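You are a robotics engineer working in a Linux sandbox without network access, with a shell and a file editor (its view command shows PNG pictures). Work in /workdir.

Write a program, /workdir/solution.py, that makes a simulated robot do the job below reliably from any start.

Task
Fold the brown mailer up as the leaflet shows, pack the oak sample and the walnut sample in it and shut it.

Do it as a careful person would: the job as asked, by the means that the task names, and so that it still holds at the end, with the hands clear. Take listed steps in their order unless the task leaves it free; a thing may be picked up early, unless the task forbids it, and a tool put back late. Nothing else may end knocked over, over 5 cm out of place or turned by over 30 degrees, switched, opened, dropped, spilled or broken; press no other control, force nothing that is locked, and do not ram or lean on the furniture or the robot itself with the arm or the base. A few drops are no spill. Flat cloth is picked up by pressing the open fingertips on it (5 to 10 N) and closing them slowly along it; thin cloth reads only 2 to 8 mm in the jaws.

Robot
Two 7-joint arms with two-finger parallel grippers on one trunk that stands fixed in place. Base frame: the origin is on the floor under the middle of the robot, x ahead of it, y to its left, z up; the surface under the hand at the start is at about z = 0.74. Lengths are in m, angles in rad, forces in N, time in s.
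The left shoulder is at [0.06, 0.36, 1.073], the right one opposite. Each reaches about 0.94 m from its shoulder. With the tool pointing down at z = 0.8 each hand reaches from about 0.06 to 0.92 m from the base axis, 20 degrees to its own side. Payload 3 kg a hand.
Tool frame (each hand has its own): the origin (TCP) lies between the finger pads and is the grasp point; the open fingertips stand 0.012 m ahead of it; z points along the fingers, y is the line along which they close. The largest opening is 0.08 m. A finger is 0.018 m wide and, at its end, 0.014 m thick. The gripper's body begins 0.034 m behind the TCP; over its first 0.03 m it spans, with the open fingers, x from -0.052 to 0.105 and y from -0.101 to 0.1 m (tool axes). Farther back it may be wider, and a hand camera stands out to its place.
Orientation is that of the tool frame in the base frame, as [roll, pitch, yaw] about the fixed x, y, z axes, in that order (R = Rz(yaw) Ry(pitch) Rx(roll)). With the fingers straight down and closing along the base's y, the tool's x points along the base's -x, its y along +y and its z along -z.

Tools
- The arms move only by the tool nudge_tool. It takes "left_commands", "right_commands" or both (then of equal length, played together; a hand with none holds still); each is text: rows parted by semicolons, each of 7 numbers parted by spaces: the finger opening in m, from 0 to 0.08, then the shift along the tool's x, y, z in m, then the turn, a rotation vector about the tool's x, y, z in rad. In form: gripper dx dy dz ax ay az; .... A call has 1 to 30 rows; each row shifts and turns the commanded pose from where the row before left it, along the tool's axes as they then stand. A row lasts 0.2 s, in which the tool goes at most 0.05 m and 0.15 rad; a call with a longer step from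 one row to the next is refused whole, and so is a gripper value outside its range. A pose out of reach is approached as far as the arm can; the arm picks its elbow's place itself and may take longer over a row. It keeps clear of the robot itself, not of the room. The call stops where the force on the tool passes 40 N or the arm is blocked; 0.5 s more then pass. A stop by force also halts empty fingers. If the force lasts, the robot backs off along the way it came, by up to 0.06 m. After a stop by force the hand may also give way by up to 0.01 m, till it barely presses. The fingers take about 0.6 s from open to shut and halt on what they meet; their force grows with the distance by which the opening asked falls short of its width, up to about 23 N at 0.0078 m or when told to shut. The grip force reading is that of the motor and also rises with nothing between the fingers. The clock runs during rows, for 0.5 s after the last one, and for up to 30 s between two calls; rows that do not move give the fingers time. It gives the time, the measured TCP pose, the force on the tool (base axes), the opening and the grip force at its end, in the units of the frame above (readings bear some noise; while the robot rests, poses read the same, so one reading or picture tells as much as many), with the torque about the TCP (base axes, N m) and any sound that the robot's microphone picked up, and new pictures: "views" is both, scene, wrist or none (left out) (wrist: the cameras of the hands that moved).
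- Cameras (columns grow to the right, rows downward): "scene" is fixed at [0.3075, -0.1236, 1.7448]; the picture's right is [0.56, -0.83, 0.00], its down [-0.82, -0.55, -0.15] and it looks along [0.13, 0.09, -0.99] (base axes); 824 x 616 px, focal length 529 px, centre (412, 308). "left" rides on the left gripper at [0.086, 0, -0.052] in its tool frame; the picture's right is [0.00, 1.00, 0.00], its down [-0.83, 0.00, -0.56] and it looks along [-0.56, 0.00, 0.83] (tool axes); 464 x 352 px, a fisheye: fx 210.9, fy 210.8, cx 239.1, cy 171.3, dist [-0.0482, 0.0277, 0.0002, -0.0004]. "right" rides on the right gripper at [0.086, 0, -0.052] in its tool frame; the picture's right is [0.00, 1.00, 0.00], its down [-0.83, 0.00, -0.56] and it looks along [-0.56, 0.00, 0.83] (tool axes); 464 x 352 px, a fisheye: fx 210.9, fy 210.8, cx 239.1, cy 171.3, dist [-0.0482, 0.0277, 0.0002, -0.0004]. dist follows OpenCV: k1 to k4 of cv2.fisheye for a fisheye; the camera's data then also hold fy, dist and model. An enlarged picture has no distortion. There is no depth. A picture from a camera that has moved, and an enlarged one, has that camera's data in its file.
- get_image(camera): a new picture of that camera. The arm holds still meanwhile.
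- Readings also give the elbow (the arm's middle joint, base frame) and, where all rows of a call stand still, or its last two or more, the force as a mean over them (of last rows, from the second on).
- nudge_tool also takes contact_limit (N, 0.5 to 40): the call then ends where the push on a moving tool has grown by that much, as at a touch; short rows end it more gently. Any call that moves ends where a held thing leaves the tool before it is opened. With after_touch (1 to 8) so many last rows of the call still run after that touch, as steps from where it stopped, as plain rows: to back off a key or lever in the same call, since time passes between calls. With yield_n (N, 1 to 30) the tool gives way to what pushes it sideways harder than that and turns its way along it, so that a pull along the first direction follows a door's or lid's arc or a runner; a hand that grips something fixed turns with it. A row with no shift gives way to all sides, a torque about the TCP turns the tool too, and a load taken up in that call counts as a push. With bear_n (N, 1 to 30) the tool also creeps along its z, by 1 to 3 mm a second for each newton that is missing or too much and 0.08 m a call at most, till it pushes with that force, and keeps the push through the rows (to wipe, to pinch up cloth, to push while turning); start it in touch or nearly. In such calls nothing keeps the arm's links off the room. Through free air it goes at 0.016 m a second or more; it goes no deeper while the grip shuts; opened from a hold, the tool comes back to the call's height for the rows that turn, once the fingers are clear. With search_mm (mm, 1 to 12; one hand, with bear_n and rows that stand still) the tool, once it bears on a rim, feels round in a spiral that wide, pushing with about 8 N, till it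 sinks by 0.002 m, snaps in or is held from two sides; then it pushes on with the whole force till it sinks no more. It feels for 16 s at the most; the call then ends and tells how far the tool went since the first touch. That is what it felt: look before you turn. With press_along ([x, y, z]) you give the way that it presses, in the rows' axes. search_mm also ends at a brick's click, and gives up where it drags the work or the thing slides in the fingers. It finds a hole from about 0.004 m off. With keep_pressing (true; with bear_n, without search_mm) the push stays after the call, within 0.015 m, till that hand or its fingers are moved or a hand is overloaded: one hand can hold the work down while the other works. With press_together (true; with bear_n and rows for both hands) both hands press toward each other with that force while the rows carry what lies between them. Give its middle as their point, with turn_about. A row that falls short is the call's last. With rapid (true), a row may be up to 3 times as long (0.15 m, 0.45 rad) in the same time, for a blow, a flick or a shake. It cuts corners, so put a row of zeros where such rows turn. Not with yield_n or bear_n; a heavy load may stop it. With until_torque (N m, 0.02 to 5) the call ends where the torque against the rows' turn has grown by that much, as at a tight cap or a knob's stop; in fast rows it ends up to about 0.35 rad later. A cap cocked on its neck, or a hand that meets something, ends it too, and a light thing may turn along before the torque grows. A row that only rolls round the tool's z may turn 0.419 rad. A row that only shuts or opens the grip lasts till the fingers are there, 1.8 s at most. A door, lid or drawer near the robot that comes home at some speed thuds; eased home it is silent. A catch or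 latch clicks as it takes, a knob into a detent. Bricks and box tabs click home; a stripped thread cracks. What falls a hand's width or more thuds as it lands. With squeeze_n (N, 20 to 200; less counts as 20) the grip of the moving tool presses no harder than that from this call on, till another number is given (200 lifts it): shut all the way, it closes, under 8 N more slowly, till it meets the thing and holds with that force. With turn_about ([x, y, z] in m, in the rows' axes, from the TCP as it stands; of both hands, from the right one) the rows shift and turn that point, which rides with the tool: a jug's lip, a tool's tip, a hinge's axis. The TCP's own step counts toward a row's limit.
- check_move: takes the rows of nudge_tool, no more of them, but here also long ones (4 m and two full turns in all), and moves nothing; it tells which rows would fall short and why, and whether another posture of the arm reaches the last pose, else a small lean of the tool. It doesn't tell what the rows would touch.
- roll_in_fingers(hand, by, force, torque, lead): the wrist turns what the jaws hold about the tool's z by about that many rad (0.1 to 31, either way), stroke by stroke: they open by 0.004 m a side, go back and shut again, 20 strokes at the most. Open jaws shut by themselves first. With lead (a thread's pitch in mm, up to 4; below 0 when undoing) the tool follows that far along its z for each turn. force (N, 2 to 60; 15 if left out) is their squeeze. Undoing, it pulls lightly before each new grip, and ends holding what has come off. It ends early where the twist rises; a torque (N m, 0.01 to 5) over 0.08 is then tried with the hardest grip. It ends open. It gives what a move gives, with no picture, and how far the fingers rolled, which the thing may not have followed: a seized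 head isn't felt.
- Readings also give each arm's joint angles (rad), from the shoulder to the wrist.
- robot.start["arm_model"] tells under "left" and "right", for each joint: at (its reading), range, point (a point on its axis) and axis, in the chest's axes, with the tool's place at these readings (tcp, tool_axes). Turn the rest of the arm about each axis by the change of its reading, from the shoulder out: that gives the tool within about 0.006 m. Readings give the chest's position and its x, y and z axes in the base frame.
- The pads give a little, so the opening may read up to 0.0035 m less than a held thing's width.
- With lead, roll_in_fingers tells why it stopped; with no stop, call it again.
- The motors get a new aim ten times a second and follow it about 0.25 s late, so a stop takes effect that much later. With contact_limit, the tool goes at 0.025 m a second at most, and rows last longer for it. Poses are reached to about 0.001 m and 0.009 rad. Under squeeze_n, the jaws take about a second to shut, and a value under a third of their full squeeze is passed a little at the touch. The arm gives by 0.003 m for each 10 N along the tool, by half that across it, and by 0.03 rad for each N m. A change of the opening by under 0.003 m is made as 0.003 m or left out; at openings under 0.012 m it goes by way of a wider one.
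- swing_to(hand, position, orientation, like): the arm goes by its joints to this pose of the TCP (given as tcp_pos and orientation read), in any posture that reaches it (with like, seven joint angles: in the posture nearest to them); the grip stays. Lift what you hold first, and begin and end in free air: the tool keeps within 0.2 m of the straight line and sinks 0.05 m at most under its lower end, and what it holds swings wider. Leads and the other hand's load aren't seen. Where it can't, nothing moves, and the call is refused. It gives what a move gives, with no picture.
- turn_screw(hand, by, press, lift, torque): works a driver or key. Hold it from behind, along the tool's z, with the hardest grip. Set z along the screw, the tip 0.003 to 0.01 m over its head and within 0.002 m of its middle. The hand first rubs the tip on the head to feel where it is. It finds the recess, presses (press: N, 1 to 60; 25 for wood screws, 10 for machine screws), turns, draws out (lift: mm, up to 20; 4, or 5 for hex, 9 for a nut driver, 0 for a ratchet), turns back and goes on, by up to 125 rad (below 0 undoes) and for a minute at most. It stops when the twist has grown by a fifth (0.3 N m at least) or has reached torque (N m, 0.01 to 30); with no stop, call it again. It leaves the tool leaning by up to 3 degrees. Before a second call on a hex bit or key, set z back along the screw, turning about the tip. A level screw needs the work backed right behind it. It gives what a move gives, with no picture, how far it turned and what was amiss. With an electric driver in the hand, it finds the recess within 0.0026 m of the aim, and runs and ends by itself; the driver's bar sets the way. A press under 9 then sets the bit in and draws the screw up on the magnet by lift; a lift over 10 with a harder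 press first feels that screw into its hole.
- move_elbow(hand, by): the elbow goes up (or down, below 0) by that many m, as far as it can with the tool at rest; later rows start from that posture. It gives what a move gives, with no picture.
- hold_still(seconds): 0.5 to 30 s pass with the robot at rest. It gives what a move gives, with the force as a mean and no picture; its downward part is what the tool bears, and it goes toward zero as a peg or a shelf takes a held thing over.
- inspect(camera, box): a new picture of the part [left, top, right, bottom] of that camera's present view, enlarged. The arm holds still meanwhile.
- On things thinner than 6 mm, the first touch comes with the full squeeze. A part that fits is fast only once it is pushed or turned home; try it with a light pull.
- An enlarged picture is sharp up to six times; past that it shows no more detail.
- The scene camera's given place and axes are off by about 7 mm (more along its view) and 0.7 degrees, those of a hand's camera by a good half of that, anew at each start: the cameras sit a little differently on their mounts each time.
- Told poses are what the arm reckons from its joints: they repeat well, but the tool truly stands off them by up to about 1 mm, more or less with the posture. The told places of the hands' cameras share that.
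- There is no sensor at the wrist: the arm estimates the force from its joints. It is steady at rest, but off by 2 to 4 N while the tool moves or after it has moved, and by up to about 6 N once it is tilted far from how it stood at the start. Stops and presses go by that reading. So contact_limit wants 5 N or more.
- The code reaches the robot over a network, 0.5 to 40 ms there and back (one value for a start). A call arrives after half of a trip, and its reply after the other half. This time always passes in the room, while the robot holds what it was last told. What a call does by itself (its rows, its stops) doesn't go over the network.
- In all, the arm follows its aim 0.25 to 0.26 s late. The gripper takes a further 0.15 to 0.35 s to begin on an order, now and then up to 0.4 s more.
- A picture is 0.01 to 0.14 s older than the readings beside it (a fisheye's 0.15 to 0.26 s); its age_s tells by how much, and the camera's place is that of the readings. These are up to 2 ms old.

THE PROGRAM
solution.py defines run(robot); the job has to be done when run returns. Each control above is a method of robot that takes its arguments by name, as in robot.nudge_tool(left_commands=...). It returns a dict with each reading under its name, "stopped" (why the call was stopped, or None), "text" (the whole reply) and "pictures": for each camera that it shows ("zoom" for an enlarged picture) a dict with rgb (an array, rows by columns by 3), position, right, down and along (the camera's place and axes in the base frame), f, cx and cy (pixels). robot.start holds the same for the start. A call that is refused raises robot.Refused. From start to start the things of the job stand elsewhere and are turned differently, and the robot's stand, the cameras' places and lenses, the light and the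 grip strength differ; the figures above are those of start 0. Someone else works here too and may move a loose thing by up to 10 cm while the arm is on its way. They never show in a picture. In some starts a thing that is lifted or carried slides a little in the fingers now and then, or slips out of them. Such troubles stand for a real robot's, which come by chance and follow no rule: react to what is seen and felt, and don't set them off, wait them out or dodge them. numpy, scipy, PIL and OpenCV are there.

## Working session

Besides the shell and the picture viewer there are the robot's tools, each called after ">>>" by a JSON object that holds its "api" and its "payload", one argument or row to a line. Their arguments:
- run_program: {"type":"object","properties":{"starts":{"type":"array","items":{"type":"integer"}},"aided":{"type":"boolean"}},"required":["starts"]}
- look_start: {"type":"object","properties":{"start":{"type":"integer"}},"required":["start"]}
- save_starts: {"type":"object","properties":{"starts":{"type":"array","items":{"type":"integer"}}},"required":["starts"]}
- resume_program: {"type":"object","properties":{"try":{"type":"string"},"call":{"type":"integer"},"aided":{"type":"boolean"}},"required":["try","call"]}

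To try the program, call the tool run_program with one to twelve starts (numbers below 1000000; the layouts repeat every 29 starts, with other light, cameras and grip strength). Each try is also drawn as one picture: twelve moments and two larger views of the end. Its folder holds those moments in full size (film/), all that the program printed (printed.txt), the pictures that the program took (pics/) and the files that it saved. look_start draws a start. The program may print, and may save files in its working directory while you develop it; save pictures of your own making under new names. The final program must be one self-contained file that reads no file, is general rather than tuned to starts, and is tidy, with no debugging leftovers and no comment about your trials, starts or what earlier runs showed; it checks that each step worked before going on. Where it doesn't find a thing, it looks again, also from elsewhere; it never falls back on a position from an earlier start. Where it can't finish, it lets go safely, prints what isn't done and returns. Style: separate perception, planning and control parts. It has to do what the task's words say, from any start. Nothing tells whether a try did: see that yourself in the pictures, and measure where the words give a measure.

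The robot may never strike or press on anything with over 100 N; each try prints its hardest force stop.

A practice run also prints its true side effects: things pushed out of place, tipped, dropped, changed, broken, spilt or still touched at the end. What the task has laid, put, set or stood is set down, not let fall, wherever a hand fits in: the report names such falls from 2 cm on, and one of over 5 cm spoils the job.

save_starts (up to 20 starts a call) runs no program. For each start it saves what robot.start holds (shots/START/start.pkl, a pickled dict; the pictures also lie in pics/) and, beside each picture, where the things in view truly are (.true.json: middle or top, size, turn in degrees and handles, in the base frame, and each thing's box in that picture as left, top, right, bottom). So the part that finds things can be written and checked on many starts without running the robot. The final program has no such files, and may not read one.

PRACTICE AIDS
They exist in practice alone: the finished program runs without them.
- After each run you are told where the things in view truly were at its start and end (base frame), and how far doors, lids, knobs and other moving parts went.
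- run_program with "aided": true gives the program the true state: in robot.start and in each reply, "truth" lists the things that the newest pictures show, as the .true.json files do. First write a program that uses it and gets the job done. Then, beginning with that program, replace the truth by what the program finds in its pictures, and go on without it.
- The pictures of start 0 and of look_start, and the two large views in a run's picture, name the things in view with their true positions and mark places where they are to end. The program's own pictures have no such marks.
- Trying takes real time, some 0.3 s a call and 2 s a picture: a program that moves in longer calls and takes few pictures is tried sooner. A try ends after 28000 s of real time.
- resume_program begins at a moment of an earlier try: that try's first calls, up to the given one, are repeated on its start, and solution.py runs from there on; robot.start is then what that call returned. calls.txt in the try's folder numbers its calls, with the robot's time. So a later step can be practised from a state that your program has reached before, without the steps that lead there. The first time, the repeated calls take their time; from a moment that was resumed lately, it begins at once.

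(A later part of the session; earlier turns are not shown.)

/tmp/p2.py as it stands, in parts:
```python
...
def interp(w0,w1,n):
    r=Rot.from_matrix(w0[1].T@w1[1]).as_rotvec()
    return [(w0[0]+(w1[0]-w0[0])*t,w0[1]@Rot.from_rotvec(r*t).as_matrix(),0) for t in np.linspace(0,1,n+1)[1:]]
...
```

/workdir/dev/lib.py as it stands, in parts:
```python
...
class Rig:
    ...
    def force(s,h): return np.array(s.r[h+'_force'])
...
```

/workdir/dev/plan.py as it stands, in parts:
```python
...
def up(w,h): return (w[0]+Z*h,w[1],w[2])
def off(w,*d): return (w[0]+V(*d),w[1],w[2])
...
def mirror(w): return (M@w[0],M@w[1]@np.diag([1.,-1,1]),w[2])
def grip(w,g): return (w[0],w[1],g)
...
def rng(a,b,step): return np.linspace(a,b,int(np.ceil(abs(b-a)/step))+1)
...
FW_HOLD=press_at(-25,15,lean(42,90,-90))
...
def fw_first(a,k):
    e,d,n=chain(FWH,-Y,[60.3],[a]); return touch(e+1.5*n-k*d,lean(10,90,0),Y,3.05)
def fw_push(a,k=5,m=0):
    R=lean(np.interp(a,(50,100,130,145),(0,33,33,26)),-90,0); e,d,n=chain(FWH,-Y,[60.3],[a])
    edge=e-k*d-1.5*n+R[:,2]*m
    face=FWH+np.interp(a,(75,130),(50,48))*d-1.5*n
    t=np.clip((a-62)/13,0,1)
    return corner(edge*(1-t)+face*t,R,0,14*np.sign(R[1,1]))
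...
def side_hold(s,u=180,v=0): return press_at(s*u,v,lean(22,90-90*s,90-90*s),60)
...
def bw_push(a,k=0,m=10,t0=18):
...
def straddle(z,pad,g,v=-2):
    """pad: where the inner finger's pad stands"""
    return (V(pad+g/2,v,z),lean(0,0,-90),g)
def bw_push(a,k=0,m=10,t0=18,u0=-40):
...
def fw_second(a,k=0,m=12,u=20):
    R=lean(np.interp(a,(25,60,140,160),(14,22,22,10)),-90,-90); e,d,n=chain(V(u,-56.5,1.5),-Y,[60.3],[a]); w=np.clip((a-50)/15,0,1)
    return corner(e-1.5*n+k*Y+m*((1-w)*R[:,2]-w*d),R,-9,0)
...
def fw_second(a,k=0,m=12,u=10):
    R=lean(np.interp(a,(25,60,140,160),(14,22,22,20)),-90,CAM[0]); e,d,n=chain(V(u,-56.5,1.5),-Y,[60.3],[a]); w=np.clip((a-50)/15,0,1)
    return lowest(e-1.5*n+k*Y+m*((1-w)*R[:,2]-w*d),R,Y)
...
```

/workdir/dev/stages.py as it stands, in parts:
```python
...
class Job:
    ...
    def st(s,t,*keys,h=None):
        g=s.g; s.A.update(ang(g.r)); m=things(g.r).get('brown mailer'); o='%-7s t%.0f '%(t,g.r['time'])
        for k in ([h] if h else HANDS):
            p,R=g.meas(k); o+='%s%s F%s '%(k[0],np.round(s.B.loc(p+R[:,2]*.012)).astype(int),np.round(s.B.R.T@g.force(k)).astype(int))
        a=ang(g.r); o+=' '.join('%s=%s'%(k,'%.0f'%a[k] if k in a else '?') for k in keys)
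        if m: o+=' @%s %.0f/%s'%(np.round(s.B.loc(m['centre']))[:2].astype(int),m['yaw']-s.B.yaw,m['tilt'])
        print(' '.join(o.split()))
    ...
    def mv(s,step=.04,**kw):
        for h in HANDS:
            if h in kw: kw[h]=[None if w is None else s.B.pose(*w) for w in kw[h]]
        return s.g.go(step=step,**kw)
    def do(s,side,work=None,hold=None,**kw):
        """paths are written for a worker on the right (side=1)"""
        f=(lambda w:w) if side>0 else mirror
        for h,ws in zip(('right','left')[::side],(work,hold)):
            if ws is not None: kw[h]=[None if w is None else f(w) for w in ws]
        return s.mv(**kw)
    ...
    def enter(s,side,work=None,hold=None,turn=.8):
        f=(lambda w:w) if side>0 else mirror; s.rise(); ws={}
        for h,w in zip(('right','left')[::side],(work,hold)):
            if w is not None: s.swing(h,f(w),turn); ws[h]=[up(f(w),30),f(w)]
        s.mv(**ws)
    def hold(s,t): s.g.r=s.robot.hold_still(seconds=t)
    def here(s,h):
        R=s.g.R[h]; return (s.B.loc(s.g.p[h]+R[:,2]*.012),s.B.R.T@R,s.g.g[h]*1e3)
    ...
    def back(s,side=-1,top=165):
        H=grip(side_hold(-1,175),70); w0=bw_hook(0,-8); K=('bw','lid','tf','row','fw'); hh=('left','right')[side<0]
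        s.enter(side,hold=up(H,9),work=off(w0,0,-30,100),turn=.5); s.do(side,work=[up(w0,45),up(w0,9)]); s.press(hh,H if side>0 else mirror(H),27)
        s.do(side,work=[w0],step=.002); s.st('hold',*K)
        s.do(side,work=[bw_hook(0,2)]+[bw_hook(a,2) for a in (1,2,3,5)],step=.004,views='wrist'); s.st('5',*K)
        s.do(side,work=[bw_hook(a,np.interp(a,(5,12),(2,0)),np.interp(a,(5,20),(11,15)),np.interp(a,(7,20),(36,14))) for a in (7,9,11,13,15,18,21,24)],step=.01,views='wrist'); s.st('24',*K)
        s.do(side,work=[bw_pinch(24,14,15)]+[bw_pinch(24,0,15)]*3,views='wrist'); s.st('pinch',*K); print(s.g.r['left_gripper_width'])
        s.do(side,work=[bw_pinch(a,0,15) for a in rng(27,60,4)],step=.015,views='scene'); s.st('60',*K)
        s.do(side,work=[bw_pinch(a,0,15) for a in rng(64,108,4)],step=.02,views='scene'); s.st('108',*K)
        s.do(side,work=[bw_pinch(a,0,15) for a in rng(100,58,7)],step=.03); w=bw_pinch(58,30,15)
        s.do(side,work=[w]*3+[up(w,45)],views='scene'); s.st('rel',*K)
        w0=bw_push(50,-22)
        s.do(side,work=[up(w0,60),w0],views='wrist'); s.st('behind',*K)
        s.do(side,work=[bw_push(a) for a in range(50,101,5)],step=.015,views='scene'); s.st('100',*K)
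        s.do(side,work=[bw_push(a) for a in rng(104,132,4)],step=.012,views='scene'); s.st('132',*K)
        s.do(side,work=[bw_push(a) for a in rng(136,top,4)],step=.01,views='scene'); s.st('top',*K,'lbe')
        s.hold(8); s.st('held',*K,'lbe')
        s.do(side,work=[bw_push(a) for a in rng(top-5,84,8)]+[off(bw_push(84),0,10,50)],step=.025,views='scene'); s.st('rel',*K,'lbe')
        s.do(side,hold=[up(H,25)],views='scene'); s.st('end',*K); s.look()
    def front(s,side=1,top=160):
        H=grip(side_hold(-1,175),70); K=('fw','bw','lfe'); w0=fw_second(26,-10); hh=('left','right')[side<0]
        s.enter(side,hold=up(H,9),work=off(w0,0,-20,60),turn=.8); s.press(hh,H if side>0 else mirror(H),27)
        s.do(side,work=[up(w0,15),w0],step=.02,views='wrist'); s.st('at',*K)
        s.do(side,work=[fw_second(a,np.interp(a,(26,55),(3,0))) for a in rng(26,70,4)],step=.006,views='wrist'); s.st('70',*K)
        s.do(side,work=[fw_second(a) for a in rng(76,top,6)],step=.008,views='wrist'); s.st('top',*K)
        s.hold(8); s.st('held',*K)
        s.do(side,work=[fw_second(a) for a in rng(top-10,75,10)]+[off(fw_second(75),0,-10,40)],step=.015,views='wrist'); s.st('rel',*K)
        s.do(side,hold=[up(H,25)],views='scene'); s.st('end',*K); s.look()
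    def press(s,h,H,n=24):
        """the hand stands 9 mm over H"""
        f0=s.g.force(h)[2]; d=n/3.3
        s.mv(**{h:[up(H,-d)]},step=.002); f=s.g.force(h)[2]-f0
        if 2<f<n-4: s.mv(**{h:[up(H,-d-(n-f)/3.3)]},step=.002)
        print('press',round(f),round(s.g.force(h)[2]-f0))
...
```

>>> {"api": "run_program", "payload": {
  "starts": [0],
  "aided": true
}}

```text
start 0: the program ran to its end; ended at 152 s after 57 calls; force stops 0; side effects: none; picture: runs/057_start0/film.png
truly, at the start (base frame, m): brown mailer middle [0.397, 0.05, 0.741], turned -93.0 degrees; oak sample middle [0.394, -0.258, 0.748], turned 83.0 degrees; brown mailer inside top [0.401, 0.05, 0.743], turned -93.0 degrees; walnut sample middle [0.621, -0.184, 0.748], turned -27.0 degrees; brown mailer left lid wing middle [0.576, 0.144, 0.741], turned to 0.0 degrees (shut 90.0, open 0.0); brown mailer left back ear middle [0.49, 0.159, 0.741], turned to 0.0 degrees (shut 90.0, open 0.0); brown mailer lid middle [0.569, 0.039, 0.741], turned to -0.0 degrees (shut 90.0, open 0.0); brown mailer back wall middle [0.484, 0.045, 0.741], turned to -0.0 degrees (shut 90.0, open 0.0); brown mailer tuck flap middle [0.651, 0.034, 0.741], turned to -0.0 degrees (shut 90.0, open 0.0); brown mailer left outer wall middle [0.405, 0.174, 0.741], turned to -0.0 degrees (shut 90.0, open 0.0); brown mailer left wall top middle [0.407, 0.207, 0.741], turned to 0.0 degrees (shut 90.0, open 0.0); brown mailer left inner wall middle [0.409, 0.241, 0.741], turned to 0.0 degrees (shut 90.0, open 0.0); end bracket middle [0.525, -0.438, 0.757], turned 5.0 degrees; brown mailer right lid wing middle [0.564, -0.065, 0.741], turned to 0.0 degrees (shut 90.0, open 0.0); brown mailer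 right back ear middle [0.476, -0.07, 0.741], turned to 0.0 degrees (shut 90.0, open 0.0); brown mailer left front ear middle [0.319, 0.17, 0.741], turned to -0.0 degrees (shut 90.0, open 0.0)
truly, at the end (base frame, m): brown mailer middle [0.407, 0.047, 0.742], turned -93.0 degrees; oak sample middle [0.394, -0.258, 0.748], turned 83.0 degrees; brown mailer inside top [0.411, 0.047, 0.743], turned -93.0 degrees; walnut sample middle [0.621, -0.184, 0.748], turned -27.0 degrees; brown mailer left inner wall middle [0.416, 0.238, 0.742], turned to 0.3 degrees (shut 90.0, open 0.0); brown mailer left wall top middle [0.414, 0.205, 0.742], turned to -0.3 degrees (shut 90.0, open 0.0); brown mailer left outer wall middle [0.413, 0.171, 0.742], turned to 0.0 degrees (shut 90.0, open 0.0); brown mailer front wall middle [0.35, 0.05, 0.772], turned to 88.5 degrees (shut 90.0, open 0.0); brown mailer left front ear middle [0.348, 0.164, 0.77], turned to -16.2 degrees (shut 90.0, open 0.0); brown mailer left back ear middle [0.496, 0.158, 0.751], turned to 0.1 degrees (shut 90.0, open 0.0); brown mailer left lid wing middle [0.514, 0.147, 0.815], turned to -1.2 degrees (shut 90.0, open 0.0); brown mailer right front ear middle [0.337, -0.064, 0.77], turned to -16.2 degrees (shut 90.0, open 0.0); brown mailer tuck flap middle [0.471, 0.044, 0.871], turned to 71.5 degrees (shut 90.0, open 0.0); brown mailer right outer wall middle [0.401, -0.077, 0.742], turned to 0.0 degrees (shut 90.0, open 0.0); brown mailer back wall middle [0.492, 0.043, 0.751], turned to 18.5 degrees (shut 90.0, open 0.0); brown mailer lid middle [0.509, 0.042, 0.815], turned to 84.0 degrees (shut 90.0, open 0.0)
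truly, parts that move: brown mailer left lid wing turns from 90 (shut) to 0 (open) degrees: 0 at the start, -7.7 to 0 on the way, -1.2 at the end; brown mailer left back ear turns from 90 (shut) to 0 (open) degrees: 0 at the start, 0 to 0.1 on the way, 0.1 at the end; brown mailer lid turns from 90 (shut) to 0 (open) degrees: -0 at the start, -0 to 138.7 on the way, 84 at the end; brown mailer back wall turns from 90 (shut) to 0 (open) degrees: -0 at the start, -0 to 100.3 on the way, 18.5 at the end; brown mailer tuck flap turns from 90 (shut) to 0 (open) degrees: -0 at the start, -19.2 to 121.3 on the way, 71.5 at the end; brown mailer left outer wall turns from 90 (shut) to 0 (open) degrees: -0 at the start, -0.7 to 0.3 on the way, 0 at the end; brown mailer left wall top turns from 90 (shut) to 0 (open) degrees: 0 at the start, -0.3 to 0.2 on the way, -0.3 at the end; brown mailer left inner wall turns from 90 (shut) to 0 (open) degrees: 0 at the start, 0 to 0.5 on the way, 0.3 at the end
8] F[-1 5 20] r[ 44 -120 30] F[ 4 -10 -1] fw=27 @[1 3] 1/0
rel t18 l[-24 17 8] F[-1 5 20] r[ 42 -138 2] F[ 1 -2 3] fw=10 @[1 3] 1/0
85 t26 l[-24 17 8] F[-1 4 21] r[ 42 -77 45] F[ 0 -5 3] fw=78 @[1 3] 1/0
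rel t28 l[-24 17 8] F[-1 4 21] r[ 43 -127 33] F[ 1 -2 1] fw=37 @[1 3] 1/0
press 15 22
hold t45 l[-25 302 4] F[0 0 3] r[ 59 172 6] F[ 5 -10 24] @[-1 2] -0/0
45 t50 l[-28 278 41] F[-4 13 4] r[ 58 171 6] F[ 4 -9 23] tf=44 lid=0 @[2 0] 2/0
rel t52 l[-25 299 18] F[ 0 -1 -1] r[ 58 172 6] F[ 4 -8 23] tf=17 lid=0 @[1 0] 1/0
press 24 24
hold t68 l[ 0 266 8] F[-1 0 2] r[174 -1 6] F[ 1 -5 25] bw=-0 lid=0 tf=17 row=-0 fw=37 @[0 0] 0/0
5 t72 l[ -1 248 50] F[-2 5 -2] r[175 -1 6] F[ 2 -5 25] bw=4 lid=6 tf=30 row=-0 fw=37 @[ 0 -1] 0/0
24 t75 l[ 0 200 139] F[-1 4 0] r[174 -1 6] F[ 1 -5 24] bw=22 lid=20 tf=34 row=0 fw=37 @[ 0 -1] 0/0
pinch t77 l[ 0 198 140] F[-1 5 0] r[174 -1 6] F[ 1 -5 25] bw=21 lid=24 tf=36 row=0 fw=37 @[ 0 -1] 0/0
0.0025
60 t80 l[ 0 114 199] F[-1 4 1] r[174 -1 6] F[ 1 -5 25] bw=52 lid=26 tf=13 row=-0 fw=37 @[ 0 -2] 0/0
108 t82 l[ 1 -31 191] F[1 3 5] r[174 -1 6] F[ 1 -4 24] bw=100 lid=25 tf=-19 row=-0 fw=37 @[ 0 -2] 0/0
rel t87 l[ 0 119 242] F[ 0 1 -1] r[174 -1 6] F[ 2 -5 24] bw=42 lid=11 tf=3 row=0 fw=37 @[ 0 -2] 0/0
behind t91 l[-14 199 171] F[1 6 6] r[174 -1 6] F[ 1 -5 26] bw=33 lid=18 tf=13 row=0 fw=37 @[ 0 -2] 1/0
100 t96 l[-13 8 165] F[1 3 5] r[174 -1 6] F[ 1 -4 25] bw=70 lid=27 tf=95 row=-1 fw=37 @[ 0 -2] 1/0
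132 t99 l[ 0 0 66] F[-1 1 4] r[175 -1 6] F[ 1 -4 24] bw=9 lid=117 tf=96 row=0 fw=37 @[ 0 -2] 0/0
top t102 l[ 1 10 22] F[ 1 -4 13] r[175 0 6] F[ 0 -2 24] bw=0 lid=138 tf=121 row=-0 fw=36 lbe=0 @[0 5] -1/0
held t110 l[ 1 10 21] F[ 2 -4 11] r[175 0 6] F[ 0 -2 24] bw=-0 lid=139 tf=121 row=-0 fw=36 lbe=0 @[0 6] -1/0
rel t114 l[-14 62 250] F[0 3 0] r[175 0 6] F[ 0 -2 24] bw=18 lid=84 tf=72 row=0 fw=36 lbe=0 @[0 5] -1/0
end t115 l[-14 62 249] F[0 3 0] r[175 -1 30] F[ 2 -2 0] bw=18 lid=84 tf=72 row=0 fw=36 @[1 5] -1/0
press 27 27
at t133 l[-175 -1 6] F[-3 -4 29] r[ 1 -133 11] F[ 0 -1 0] fw=36 bw=18 lfe=-0 @[-1 0] 0/0
70 t136 l[-175 0 6] F[-2 -4 29] r[ 1 -89 41] F[ 2 -4 -1] fw=66 bw=18 lfe=-0 @[0 1] 0/0
top t140 l[-175 0 6] F[-1 0 27] r[ 1 -29 25] F[ 9 -11 26] fw=142 bw=18 lfe=-8 @[0 2] 0/0
held t148 l[-175 0 6] F[-2 -1 28] r[ 1 -25 20] F[ 4 -2 15] fw=150 bw=18 lfe=-36 @[0 2] 0/0
rel t151 l[-175 0 6] F[-1 0 27] r[ 1 -95 82] F[ 3 -1 0] fw=88 bw=18 lfe=-16 @[0 2] 0/0
end t152 l[-175 -1 30] F[-2 1 0] r[ 1 -94 82] F[ 3 -1 0] fw=88 bw=18 lfe=-16 @[0 2] 0/0
```

```bash
cd /workdir; python3 - <<'E'
s=open('/workdir/dev/stages.py').read()
s=s.replace("w0=bw_push(50,-22)","w0=bw_push(36,-20)").replace("s.do(side,work=[up(w0,60),w0],views='wrist')","s.do(side,work=[up(w0,80),w0],views='wrist')").replace("[bw_push(a) for a in range(50,101,5)]","[bw_push(a) for a in range(40,101,5)]")
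s=s.replace("s.do(side,work=[w]*3+[up(w,45)],views='scene'); s.st('rel',*K)\n","s.do(side,work=[w]*3+[up(w,45)],views='scene'); s.st('rel',*K)\n    def back2(s,side=-1,top=160):\n        H=grip(side_hold(-1,175),70); K=('bw','lid','tf','row','fw')\n")
s=s.replace("w0=fw_second(26,-10)","w0=fw_second(26,-10)")
open('/workdir/dev/stages.py','w').write(s)
E
grep -n " 8[67]\.\| 9[01]\." runs/057_start0/calls.txt; cat > solution.py <<'E'
import sys; sys.path.insert(0,'/workdir/dev')
from stages import *
def run(robot):
    s=Job(robot); H=mirror(grip(side_hold(-1,175),70)); s.g.p['right']=s.g.p['right']-Z*.008; s.g.g['right']=.07
    s.back2(-1); s.front(1)
E
```

```text
39:39 87.3 s nudge_tool
40:40 90.9 s nudge_tool
```

>>> {"api": "resume_program", "payload": {
  "try": "057_start0",
  "call": 39,
  "aided": true
}}

```text
start 0: the program ran to its end; ended at 103 s after 4 calls; force stops 1, the hardest at 52 N; side effects: mailer lid is still touched; mailer right inner is still touched; picture: runs/058_start0/film.png
truly, at the start (base frame, m): brown mailer middle [0.397, 0.05, 0.741], turned -93.0 degrees; oak sample middle [0.394, -0.258, 0.748], turned 83.0 degrees; brown mailer inside top [0.401, 0.05, 0.743], turned -93.0 degrees; walnut sample middle [0.621, -0.184, 0.748], turned -27.0 degrees; brown mailer left lid wing middle [0.576, 0.144, 0.741], turned to 0.0 degrees (shut 90.0, open 0.0); brown mailer left back ear middle [0.49, 0.159, 0.741], turned to 0.0 degrees (shut 90.0, open 0.0); brown mailer lid middle [0.569, 0.039, 0.741], turned to -0.0 degrees (shut 90.0, open 0.0); brown mailer back wall middle [0.484, 0.045, 0.741], turned to -0.0 degrees (shut 90.0, open 0.0); brown mailer tuck flap middle [0.651, 0.034, 0.741],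 turned to -0.0 degrees (shut 90.0, open 0.0); brown mailer left outer wall middle [0.405, 0.174, 0.741], turned to -0.0 degrees (shut 90.0, open 0.0); brown mailer left wall top middle [0.407, 0.207, 0.741], turned to 0.0 degrees (shut 90.0, open 0.0); brown mailer left inner wall middle [0.409, 0.241, 0.741], turned to 0.0 degrees (shut 90.0, open 0.0); end bracket middle [0.525, -0.438, 0.757], turned 5.0 degrees; brown mailer right lid wing middle [0.564, -0.065, 0.741], turned to 0.0 degrees (shut 90.0, open 0.0); brown mailer right back ear middle [0.476, -0.07, 0.741], turned to 0.0 degrees (shut 90.0, open 0.0); brown mailer left front ear middle [0.319, 0.17, 0.741], turned to -0.0 degrees (shut 90.0, open 0.0)
truly, at the end (base frame, m): brown mailer middle [0.404, 0.051, 0.741], turned -93.0 degrees; oak sample middle [0.394, -0.258, 0.748], turned 83.0 degrees; brown mailer inside top [0.408, 0.05, 0.743], turned -93.0 degrees; walnut sample middle [0.621, -0.184, 0.748], turned -27.0 degrees; brown mailer right inner wall middle [0.395, -0.14, 0.741], turned to 0.1 degrees (shut 90.0, open 0.0); brown mailer right wall top middle [0.396, -0.107, 0.742], turned to -0.1 degrees (shut 90.0, open 0.0); brown mailer back wall middle [0.437, 0.049, 0.761], turned to 140.8 degrees (shut 90.0, open 0.0); brown mailer lid middle [0.362, 0.053, 0.799], turned to 18.8 degrees (shut 90.0, open 0.0); brown mailer right outer wall middle [0.398, -0.073, 0.742], turned to 0.0 degrees (shut 90.0, open 0.0); brown mailer right back ear middle [0.435, -0.066, 0.763], turned to -9.3 degrees (shut 90.0, open 0.0); brown mailer front wall middle [0.324, 0.055, 0.76], turned to 36.6 degrees (shut 90.0, open 0.0); brown mailer right lid wing middle [0.356, -0.052, 0.799], turned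 to 0.2 degrees (shut 90.0, open 0.0); brown mailer right front ear middle [0.319, -0.06, 0.759], turned to 0.0 degrees (shut 90.0, open 0.0); brown mailer left lid wing middle [0.367, 0.157, 0.799], turned to 0.0 degrees (shut 90.0, open 0.0); brown mailer left back ear middle [0.447, 0.163, 0.763], turned to -9.3 degrees (shut 90.0, open 0.0); brown mailer tuck flap middle [0.285, 0.057, 0.827], turned to 2.3 degrees (shut 90.0, open 0.0)
truly, parts that move: brown mailer left lid wing turns from 90 (shut) to 0 (open) degrees: 0 at the start, 0 to 0 on the way, 0 at the end; brown mailer left back ear turns from 90 (shut) to 0 (open) degrees: 0 at the start, -9.3 to 0 on the way, -9.3 at the end; brown mailer lid turns from 90 (shut) to 0 (open) degrees: -0 at the start, -0 to 25.9 on the way, 18.8 at the end; brown mailer back wall turns from 90 (shut) to 0 (open) degrees: -0 at the start, -0 to 140.9 on the way, 140.8 at the end; brown mailer tuck flap turns from 90 (shut) to 0 (open) degrees: -0 at the start, -18.9 to 43.8 on the way, 2.3 at the end; brown mailer left outer wall turns from 90 (shut) to 0 (open) degrees: -0 at the start, -0 to -0 on the way, 0 at the end; brown mailer left wall top turns from 90 (shut) to 0 (open) degrees: 0 at the start, 0 to 0 on the way, -0 at the end; brown mailer left inner wall turns from 90 (shut) to 0 (open) degrees: 0 at the start, 0 to 0 on the way, -0 at the end
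behind t91 l[-14 238 134] F[-1 2 1] r[174 -2 6] F[ 3 -6 26] bw=43 lid=11 tf=3 row=0 fw=37 @[0 0] -0/0
100 t97 l[-15 9 164] F[0 6 1] r[174 -2 6] F[ 3 -6 26] bw=96 lid=20 tf=3 row=0 fw=37 @[0 0] -0/0
132 t100 l[-1 2 66] F[0 2 4] r[174 -1 6] F[ 3 -6 26] bw=129 lid=17 tf=2 row=0 fw=37 @[0 0] -0/0
STOP stopped in row 7 (left hand): the force on the tool passed its limit at 52 N (the readings are from after the 
at stop    t=102.5 | l z0.7971 err(mm)[0. 0. 0.] a0.000 F[4.4 3.1 6. ] w0.0005 | r z0.7577 err(mm)[0. 0. 0.] a0.000 F[-1.8 -2.2  3. ] w0.0695
bw=141 fw=37 lbe=-9 llw=0 lid=19 rbe=-9 rfe=0 riw=0 rlw=0 row=0 rwt=-0 tf=2 @[0.404, 0.051, 0.741] -93.0 tilt 0
```

```bash
cd /workdir; cat > solution.py <<'E'
import sys; sys.path.insert(0,'/workdir/dev')
from stages import *
def run(robot):
    s=Job(robot); side=1; c='r'; K=(c+'ow',c+'wt',c+'iw',c+'fe',c+'be','fw','bw'); h='right'
    s.g.g['left']=0.; s.g.g['right']=0.; s.g.strict=False
    for z in (19,16,14,12,10,8,6):
        s.do(side,work=[straddle(z,90,0)],step=.002,views='wrist'); s.st('z%d'%z,*K,h=h)
        if s.g.force(h)[2]>31: break
    for i in range(3): s.hold(4); s.st('held',*K,h=h); print(s.g.r[h+'_gripper_width'],[l for l in s.g.r['text'].split('\n') if 'sound' in l or 'click' in l])
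    for g in (14,0,14,0):
        s.do(side,work=[straddle(z,90-g/2,g)]*5,views='wrist'); s.st('g%d'%g,*K,h=h); print(s.g.r[h+'_gripper_width'],s.g.r[h+'_finger_force'])
    s.do(side,work=[straddle(z,70,40)]*4+[straddle(30,70,40)],views='wrist'); s.st('open',*K)
E
```

```text
(no output)
```

>>> {"api": "resume_program", "payload": {
  "try": "053_start0",
  "call": 86,
  "aided": true
}}

```text
start 0: the program ran to its end; ended at 282 s after 15 calls; force stops 0; side effects: mailer front is still touched; picture: runs/059_start0/film.png
truly, at the start (base frame, m): brown mailer middle [0.397, 0.05, 0.741], turned -93.0 degrees; oak sample middle [0.394, -0.258, 0.748], turned 83.0 degrees; brown mailer inside top [0.401, 0.05, 0.743], turned -93.0 degrees; walnut sample middle [0.621, -0.184, 0.748], turned -27.0 degrees; brown mailer left lid wing middle [0.576, 0.144, 0.741], turned to 0.0 degrees (shut 90.0, open 0.0); brown mailer left back ear middle [0.49, 0.159, 0.741], turned to 0.0 degrees (shut 90.0, open 0.0); brown mailer lid middle [0.569, 0.039, 0.741], turned to -0.0 degrees (shut 90.0, open 0.0); brown mailer back wall middle [0.484, 0.045, 0.741], turned to -0.0 degrees (shut 90.0, open 0.0); brown mailer tuck flap middle [0.651, 0.034, 0.741], turned to -0.0 degrees (shut 90.0, open 0.0); brown mailer left outer wall middle [0.405, 0.174, 0.741], turned to -0.0 degrees (shut 90.0, open 0.0); brown mailer left wall top middle [0.407, 0.207, 0.741], turned to 0.0 degrees (shut 90.0, open 0.0); brown mailer left inner wall middle [0.409, 0.241, 0.741], turned to 0.0 degrees (shut 90.0, open 0.0); end bracket middle [0.525, -0.438, 0.757], turned 5.0 degrees; brown mailer right lid wing middle [0.564, -0.065, 0.741], turned to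 0.0 degrees (shut 90.0, open 0.0); brown mailer right back ear middle [0.476, -0.07, 0.741], turned to 0.0 degrees (shut 90.0, open 0.0); brown mailer left front ear middle [0.319, 0.17, 0.741], turned to -0.0 degrees (shut 90.0, open 0.0)
truly, at the end (base frame, m): brown mailer middle [0.522, 0.089, 0.742], turned -91.0 degrees; oak sample middle [0.394, -0.258, 0.748], turned 83.0 degrees; brown mailer inside top [0.526, 0.089, 0.743], turned -91.0 degrees; walnut sample middle [0.621, -0.184, 0.748], turned -27.0 degrees; brown mailer right inner wall middle [0.52, 0.003, 0.774], turned to 102.7 degrees (shut 90.0, open 0.0); brown mailer right outer wall middle [0.52, -0.004, 0.772], turned to 89.7 degrees (shut 90.0, open 0.0); brown mailer right wall top middle [0.52, -0.001, 0.804], turned to 76.4 degrees (shut 90.0, open 0.0); brown mailer right front ear middle [0.487, 0.0, 0.772], turned to 89.5 degrees (shut 90.0, open 0.0); brown mailer right back ear middle [0.553, -0.001, 0.772], turned to 89.5 degrees (shut 90.0, open 0.0); brown mailer left front ear middle [0.49, 0.178, 0.772], turned to 94.3 degrees (shut 90.0, open 0.0); brown mailer front wall middle [0.464, 0.09, 0.772], turned to 86.6 degrees (shut 90.0, open 0.0); brown mailer right lid wing middle [0.581, -0.016, 0.858], turned to 0.1 degrees (shut 90.0, open 0.0); brown mailer left back ear middle [0.556, 0.18, 0.772], turned to 86.5 degrees (shut 90.0, open 0.0); brown mailer left outer wall middle [0.524, 0.213, 0.742], turned to 0.2 degrees (shut 90.0, open 0.0); brown mailer back wall middle [0.579, 0.088, 0.772], turned to 87.9 degrees (shut 90.0, open 0.0); brown mailer left wall top middle [0.524, 0.247, 0.742], turned to -0.3 degrees (shut 90.0, open 0.0)
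truly, parts that move: brown mailer left lid wing turns from 90 (shut) to 0 (open) degrees: 0 at the start, 0 to 0 on the way, 0 at the end; brown mailer left back ear turns from 90 (shut) to 0 (open) degrees: 0 at the start, 0 to 86.6 on the way, 86.5 at the end; brown mailer lid turns from 90 (shut) to 0 (open) degrees: -0 at the start, -0 to 0.1 on the way, 0 at the end; brown mailer back wall turns from 90 (shut) to 0 (open) degrees: -0 at the start, -0 to 87.9 on the way, 87.9 at the end; brown mailer tuck flap turns from 90 (shut) to 0 (open) degrees: -0 at the start, -0 to 16 on the way, 16 at the end; brown mailer left outer wall turns from 90 (shut) to 0 (open) degrees: -0 at the start, -0 to 0.2 on the way, 0.2 at the end; brown mailer left wall top turns from 90 (shut) to 0 (open) degrees: 0 at the start, -0.3 to 0 on the way, -0.3 at the end; brown mailer left inner wall turns from 90 (shut) to 0 (open) degrees: 0 at the start, 0 to 0.3 on the way, 0.3 at the end
z19 t252 r[89 -2 22] F[-2 -7 6] row=90 rwt=55 riw=123 rfe=90 rbe=90 fw=87 bw=80 @[-1 1] 0/0
z16 t253 r[89 -2 21] F[ 0 -7 13] row=90 rwt=56 riw=122 rfe=90 rbe=90 fw=87 bw=80 @[-1 1] 0/0
z14 t255 r[90 -2 21] F[ 1 -9 16] row=90 rwt=58 riw=121 rfe=90 rbe=90 fw=87 bw=81 @[-1 1] 0/0
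z12 t255 r[89 -2 21] F[ 3 -10 22] row=90 rwt=59 riw=120 rfe=90 rbe=90 fw=87 bw=81 @[-1 1] 0/0
z10 t256 r[89 -2 21] F[ 4 -12 26] row=90 rwt=60 riw=120 rfe=90 rbe=90 fw=87 bw=81 @[-1 1] 0/0
SHORT right [ 0.5649  0.765  12.4   ]
z8 t257 r[89 -1 20] F[ 5 -14 28] row=90 rwt=60 riw=120 rfe=90 rbe=90 fw=86 bw=81 @[-1 1] 0/0
SHORT right [ 0.6649  0.765  14.4   ]
z6 t258 r[89 -1 20] F[ 6 -15 31] row=90 rwt=60 riw=119 rfe=90 rbe=90 fw=86 bw=81 @[-1 1] 0/0
held t262 r[89 -1 19] F[ 6 -14 33] row=90 rwt=68 riw=112 rfe=90 rbe=90 fw=86 bw=82 @[-1 1] 0/0
0.0092 []
held t267 r[89 0 19] F[ 4 -10 30] row=90 rwt=74 riw=106 rfe=90 rbe=90 fw=86 bw=83 @[-1 1] 0/0
0.0092 []
held t271 r[89 0 18] F[ 3 -9 25] row=90 rwt=80 riw=101 rfe=90 rbe=90 fw=86 bw=83 @[-1 1] 0/0
0.0095 ['heard: click, click']
SHORT right [ 2.0649  0.965  12.6   ]
g14 t274 r[89 0 19] F[ 0 -3 1] row=90 rwt=78 riw=101 rfe=90 rbe=90 fw=87 bw=88 @[-1 1] 0/0
0.0145 0.0
SHORT right [ 1.7649  0.965  12.7   ]
g0 t276 r[89 0 19] F[ 0 -3 1] row=90 rwt=78 riw=102 rfe=90 rbe=90 fw=87 bw=88 @[-1 1] 0/0
0.0095 23.0
SHORT right [ 1.6649  0.865  12.7   ]
g14 t278 r[89 0 19] F[ 0 -2 1] row=90 rwt=77 riw=102 rfe=90 rbe=90 fw=87 bw=88 @[-1 1] 0/0
0.0145 0.1
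SHORT right [ 2.3649  1.265  12.8   ]
g0 t280 r[89 0 19] F[ 2 -3 4] row=90 rwt=77 riw=103 rfe=90 rbe=90 fw=87 bw=88 @[-1 1] 0/0
0.0095 23.0
open t282 l[-44 -58 37] F[ 1 3 11] r[90 -1 30] F[ 0 -1 0] row=90 rwt=76 riw=103 rfe=90 rbe=90 fw=87 bw=88 @[-1 1] 0/0
```

```bash
cd /workdir; cat > solution.py <<'E'
import sys; sys.path.insert(0,'/workdir/dev')
from stages import *
def run(robot):
    s=Job(robot); s.g.strict=False
    H=FW_HOLD; w0=fw_first(0,-7); st=s.st; s.st=lambda *a,**k:None
    s.enter(1,hold=up(H,9),work=up(w0,9),turn=.5); s.press('left',H,24)
    s.mv(left=[None,off(s.here('left'),0,-2,0)],right=[up(w0,2),up(w0,-.8)],step=.002)
    s.mv(right=[up(fw_first(0,4),-.8)],step=.003)
    s.mv(right=[fw_first(a,4+min(a,15)/10) for a in rng(0,33,3)],step=.003,views='wrist'); st('33','fw',h='right')
    w1=fw_push(0,-7)
    s.mv(right=[fw_first(a,3+a/15) for a in rng(29,13,4)]+[fw_first(10,-7),up(w1,2)],step=.004,views='wrist'); st('rel','fw',h='right')
    s.mv(right=[fw_push(a,5,np.interp(a,(10,50),(8,6))) for a in range(10,135,5)],step=.005,views='wrist'); st('130','fw',h='right')
    back=[fw_push(a,3,7) for a in (120,100,80,65,50)]+[fw_push(45,-8,7)]
    s.mv(right=back,step=.012,views='wrist'); st('rel','fw',h='right')
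    for t in (8,25):
        s.mv(right=[fw_push(a,3,7) for a in range(50,135,10)],step=.012,views='wrist'); s.hold(t); st('held','fw',h='right')
        s.mv(right=back,step=.012,views='wrist'); st('rel','fw',h='right')
E
```

```text
(no output)
```

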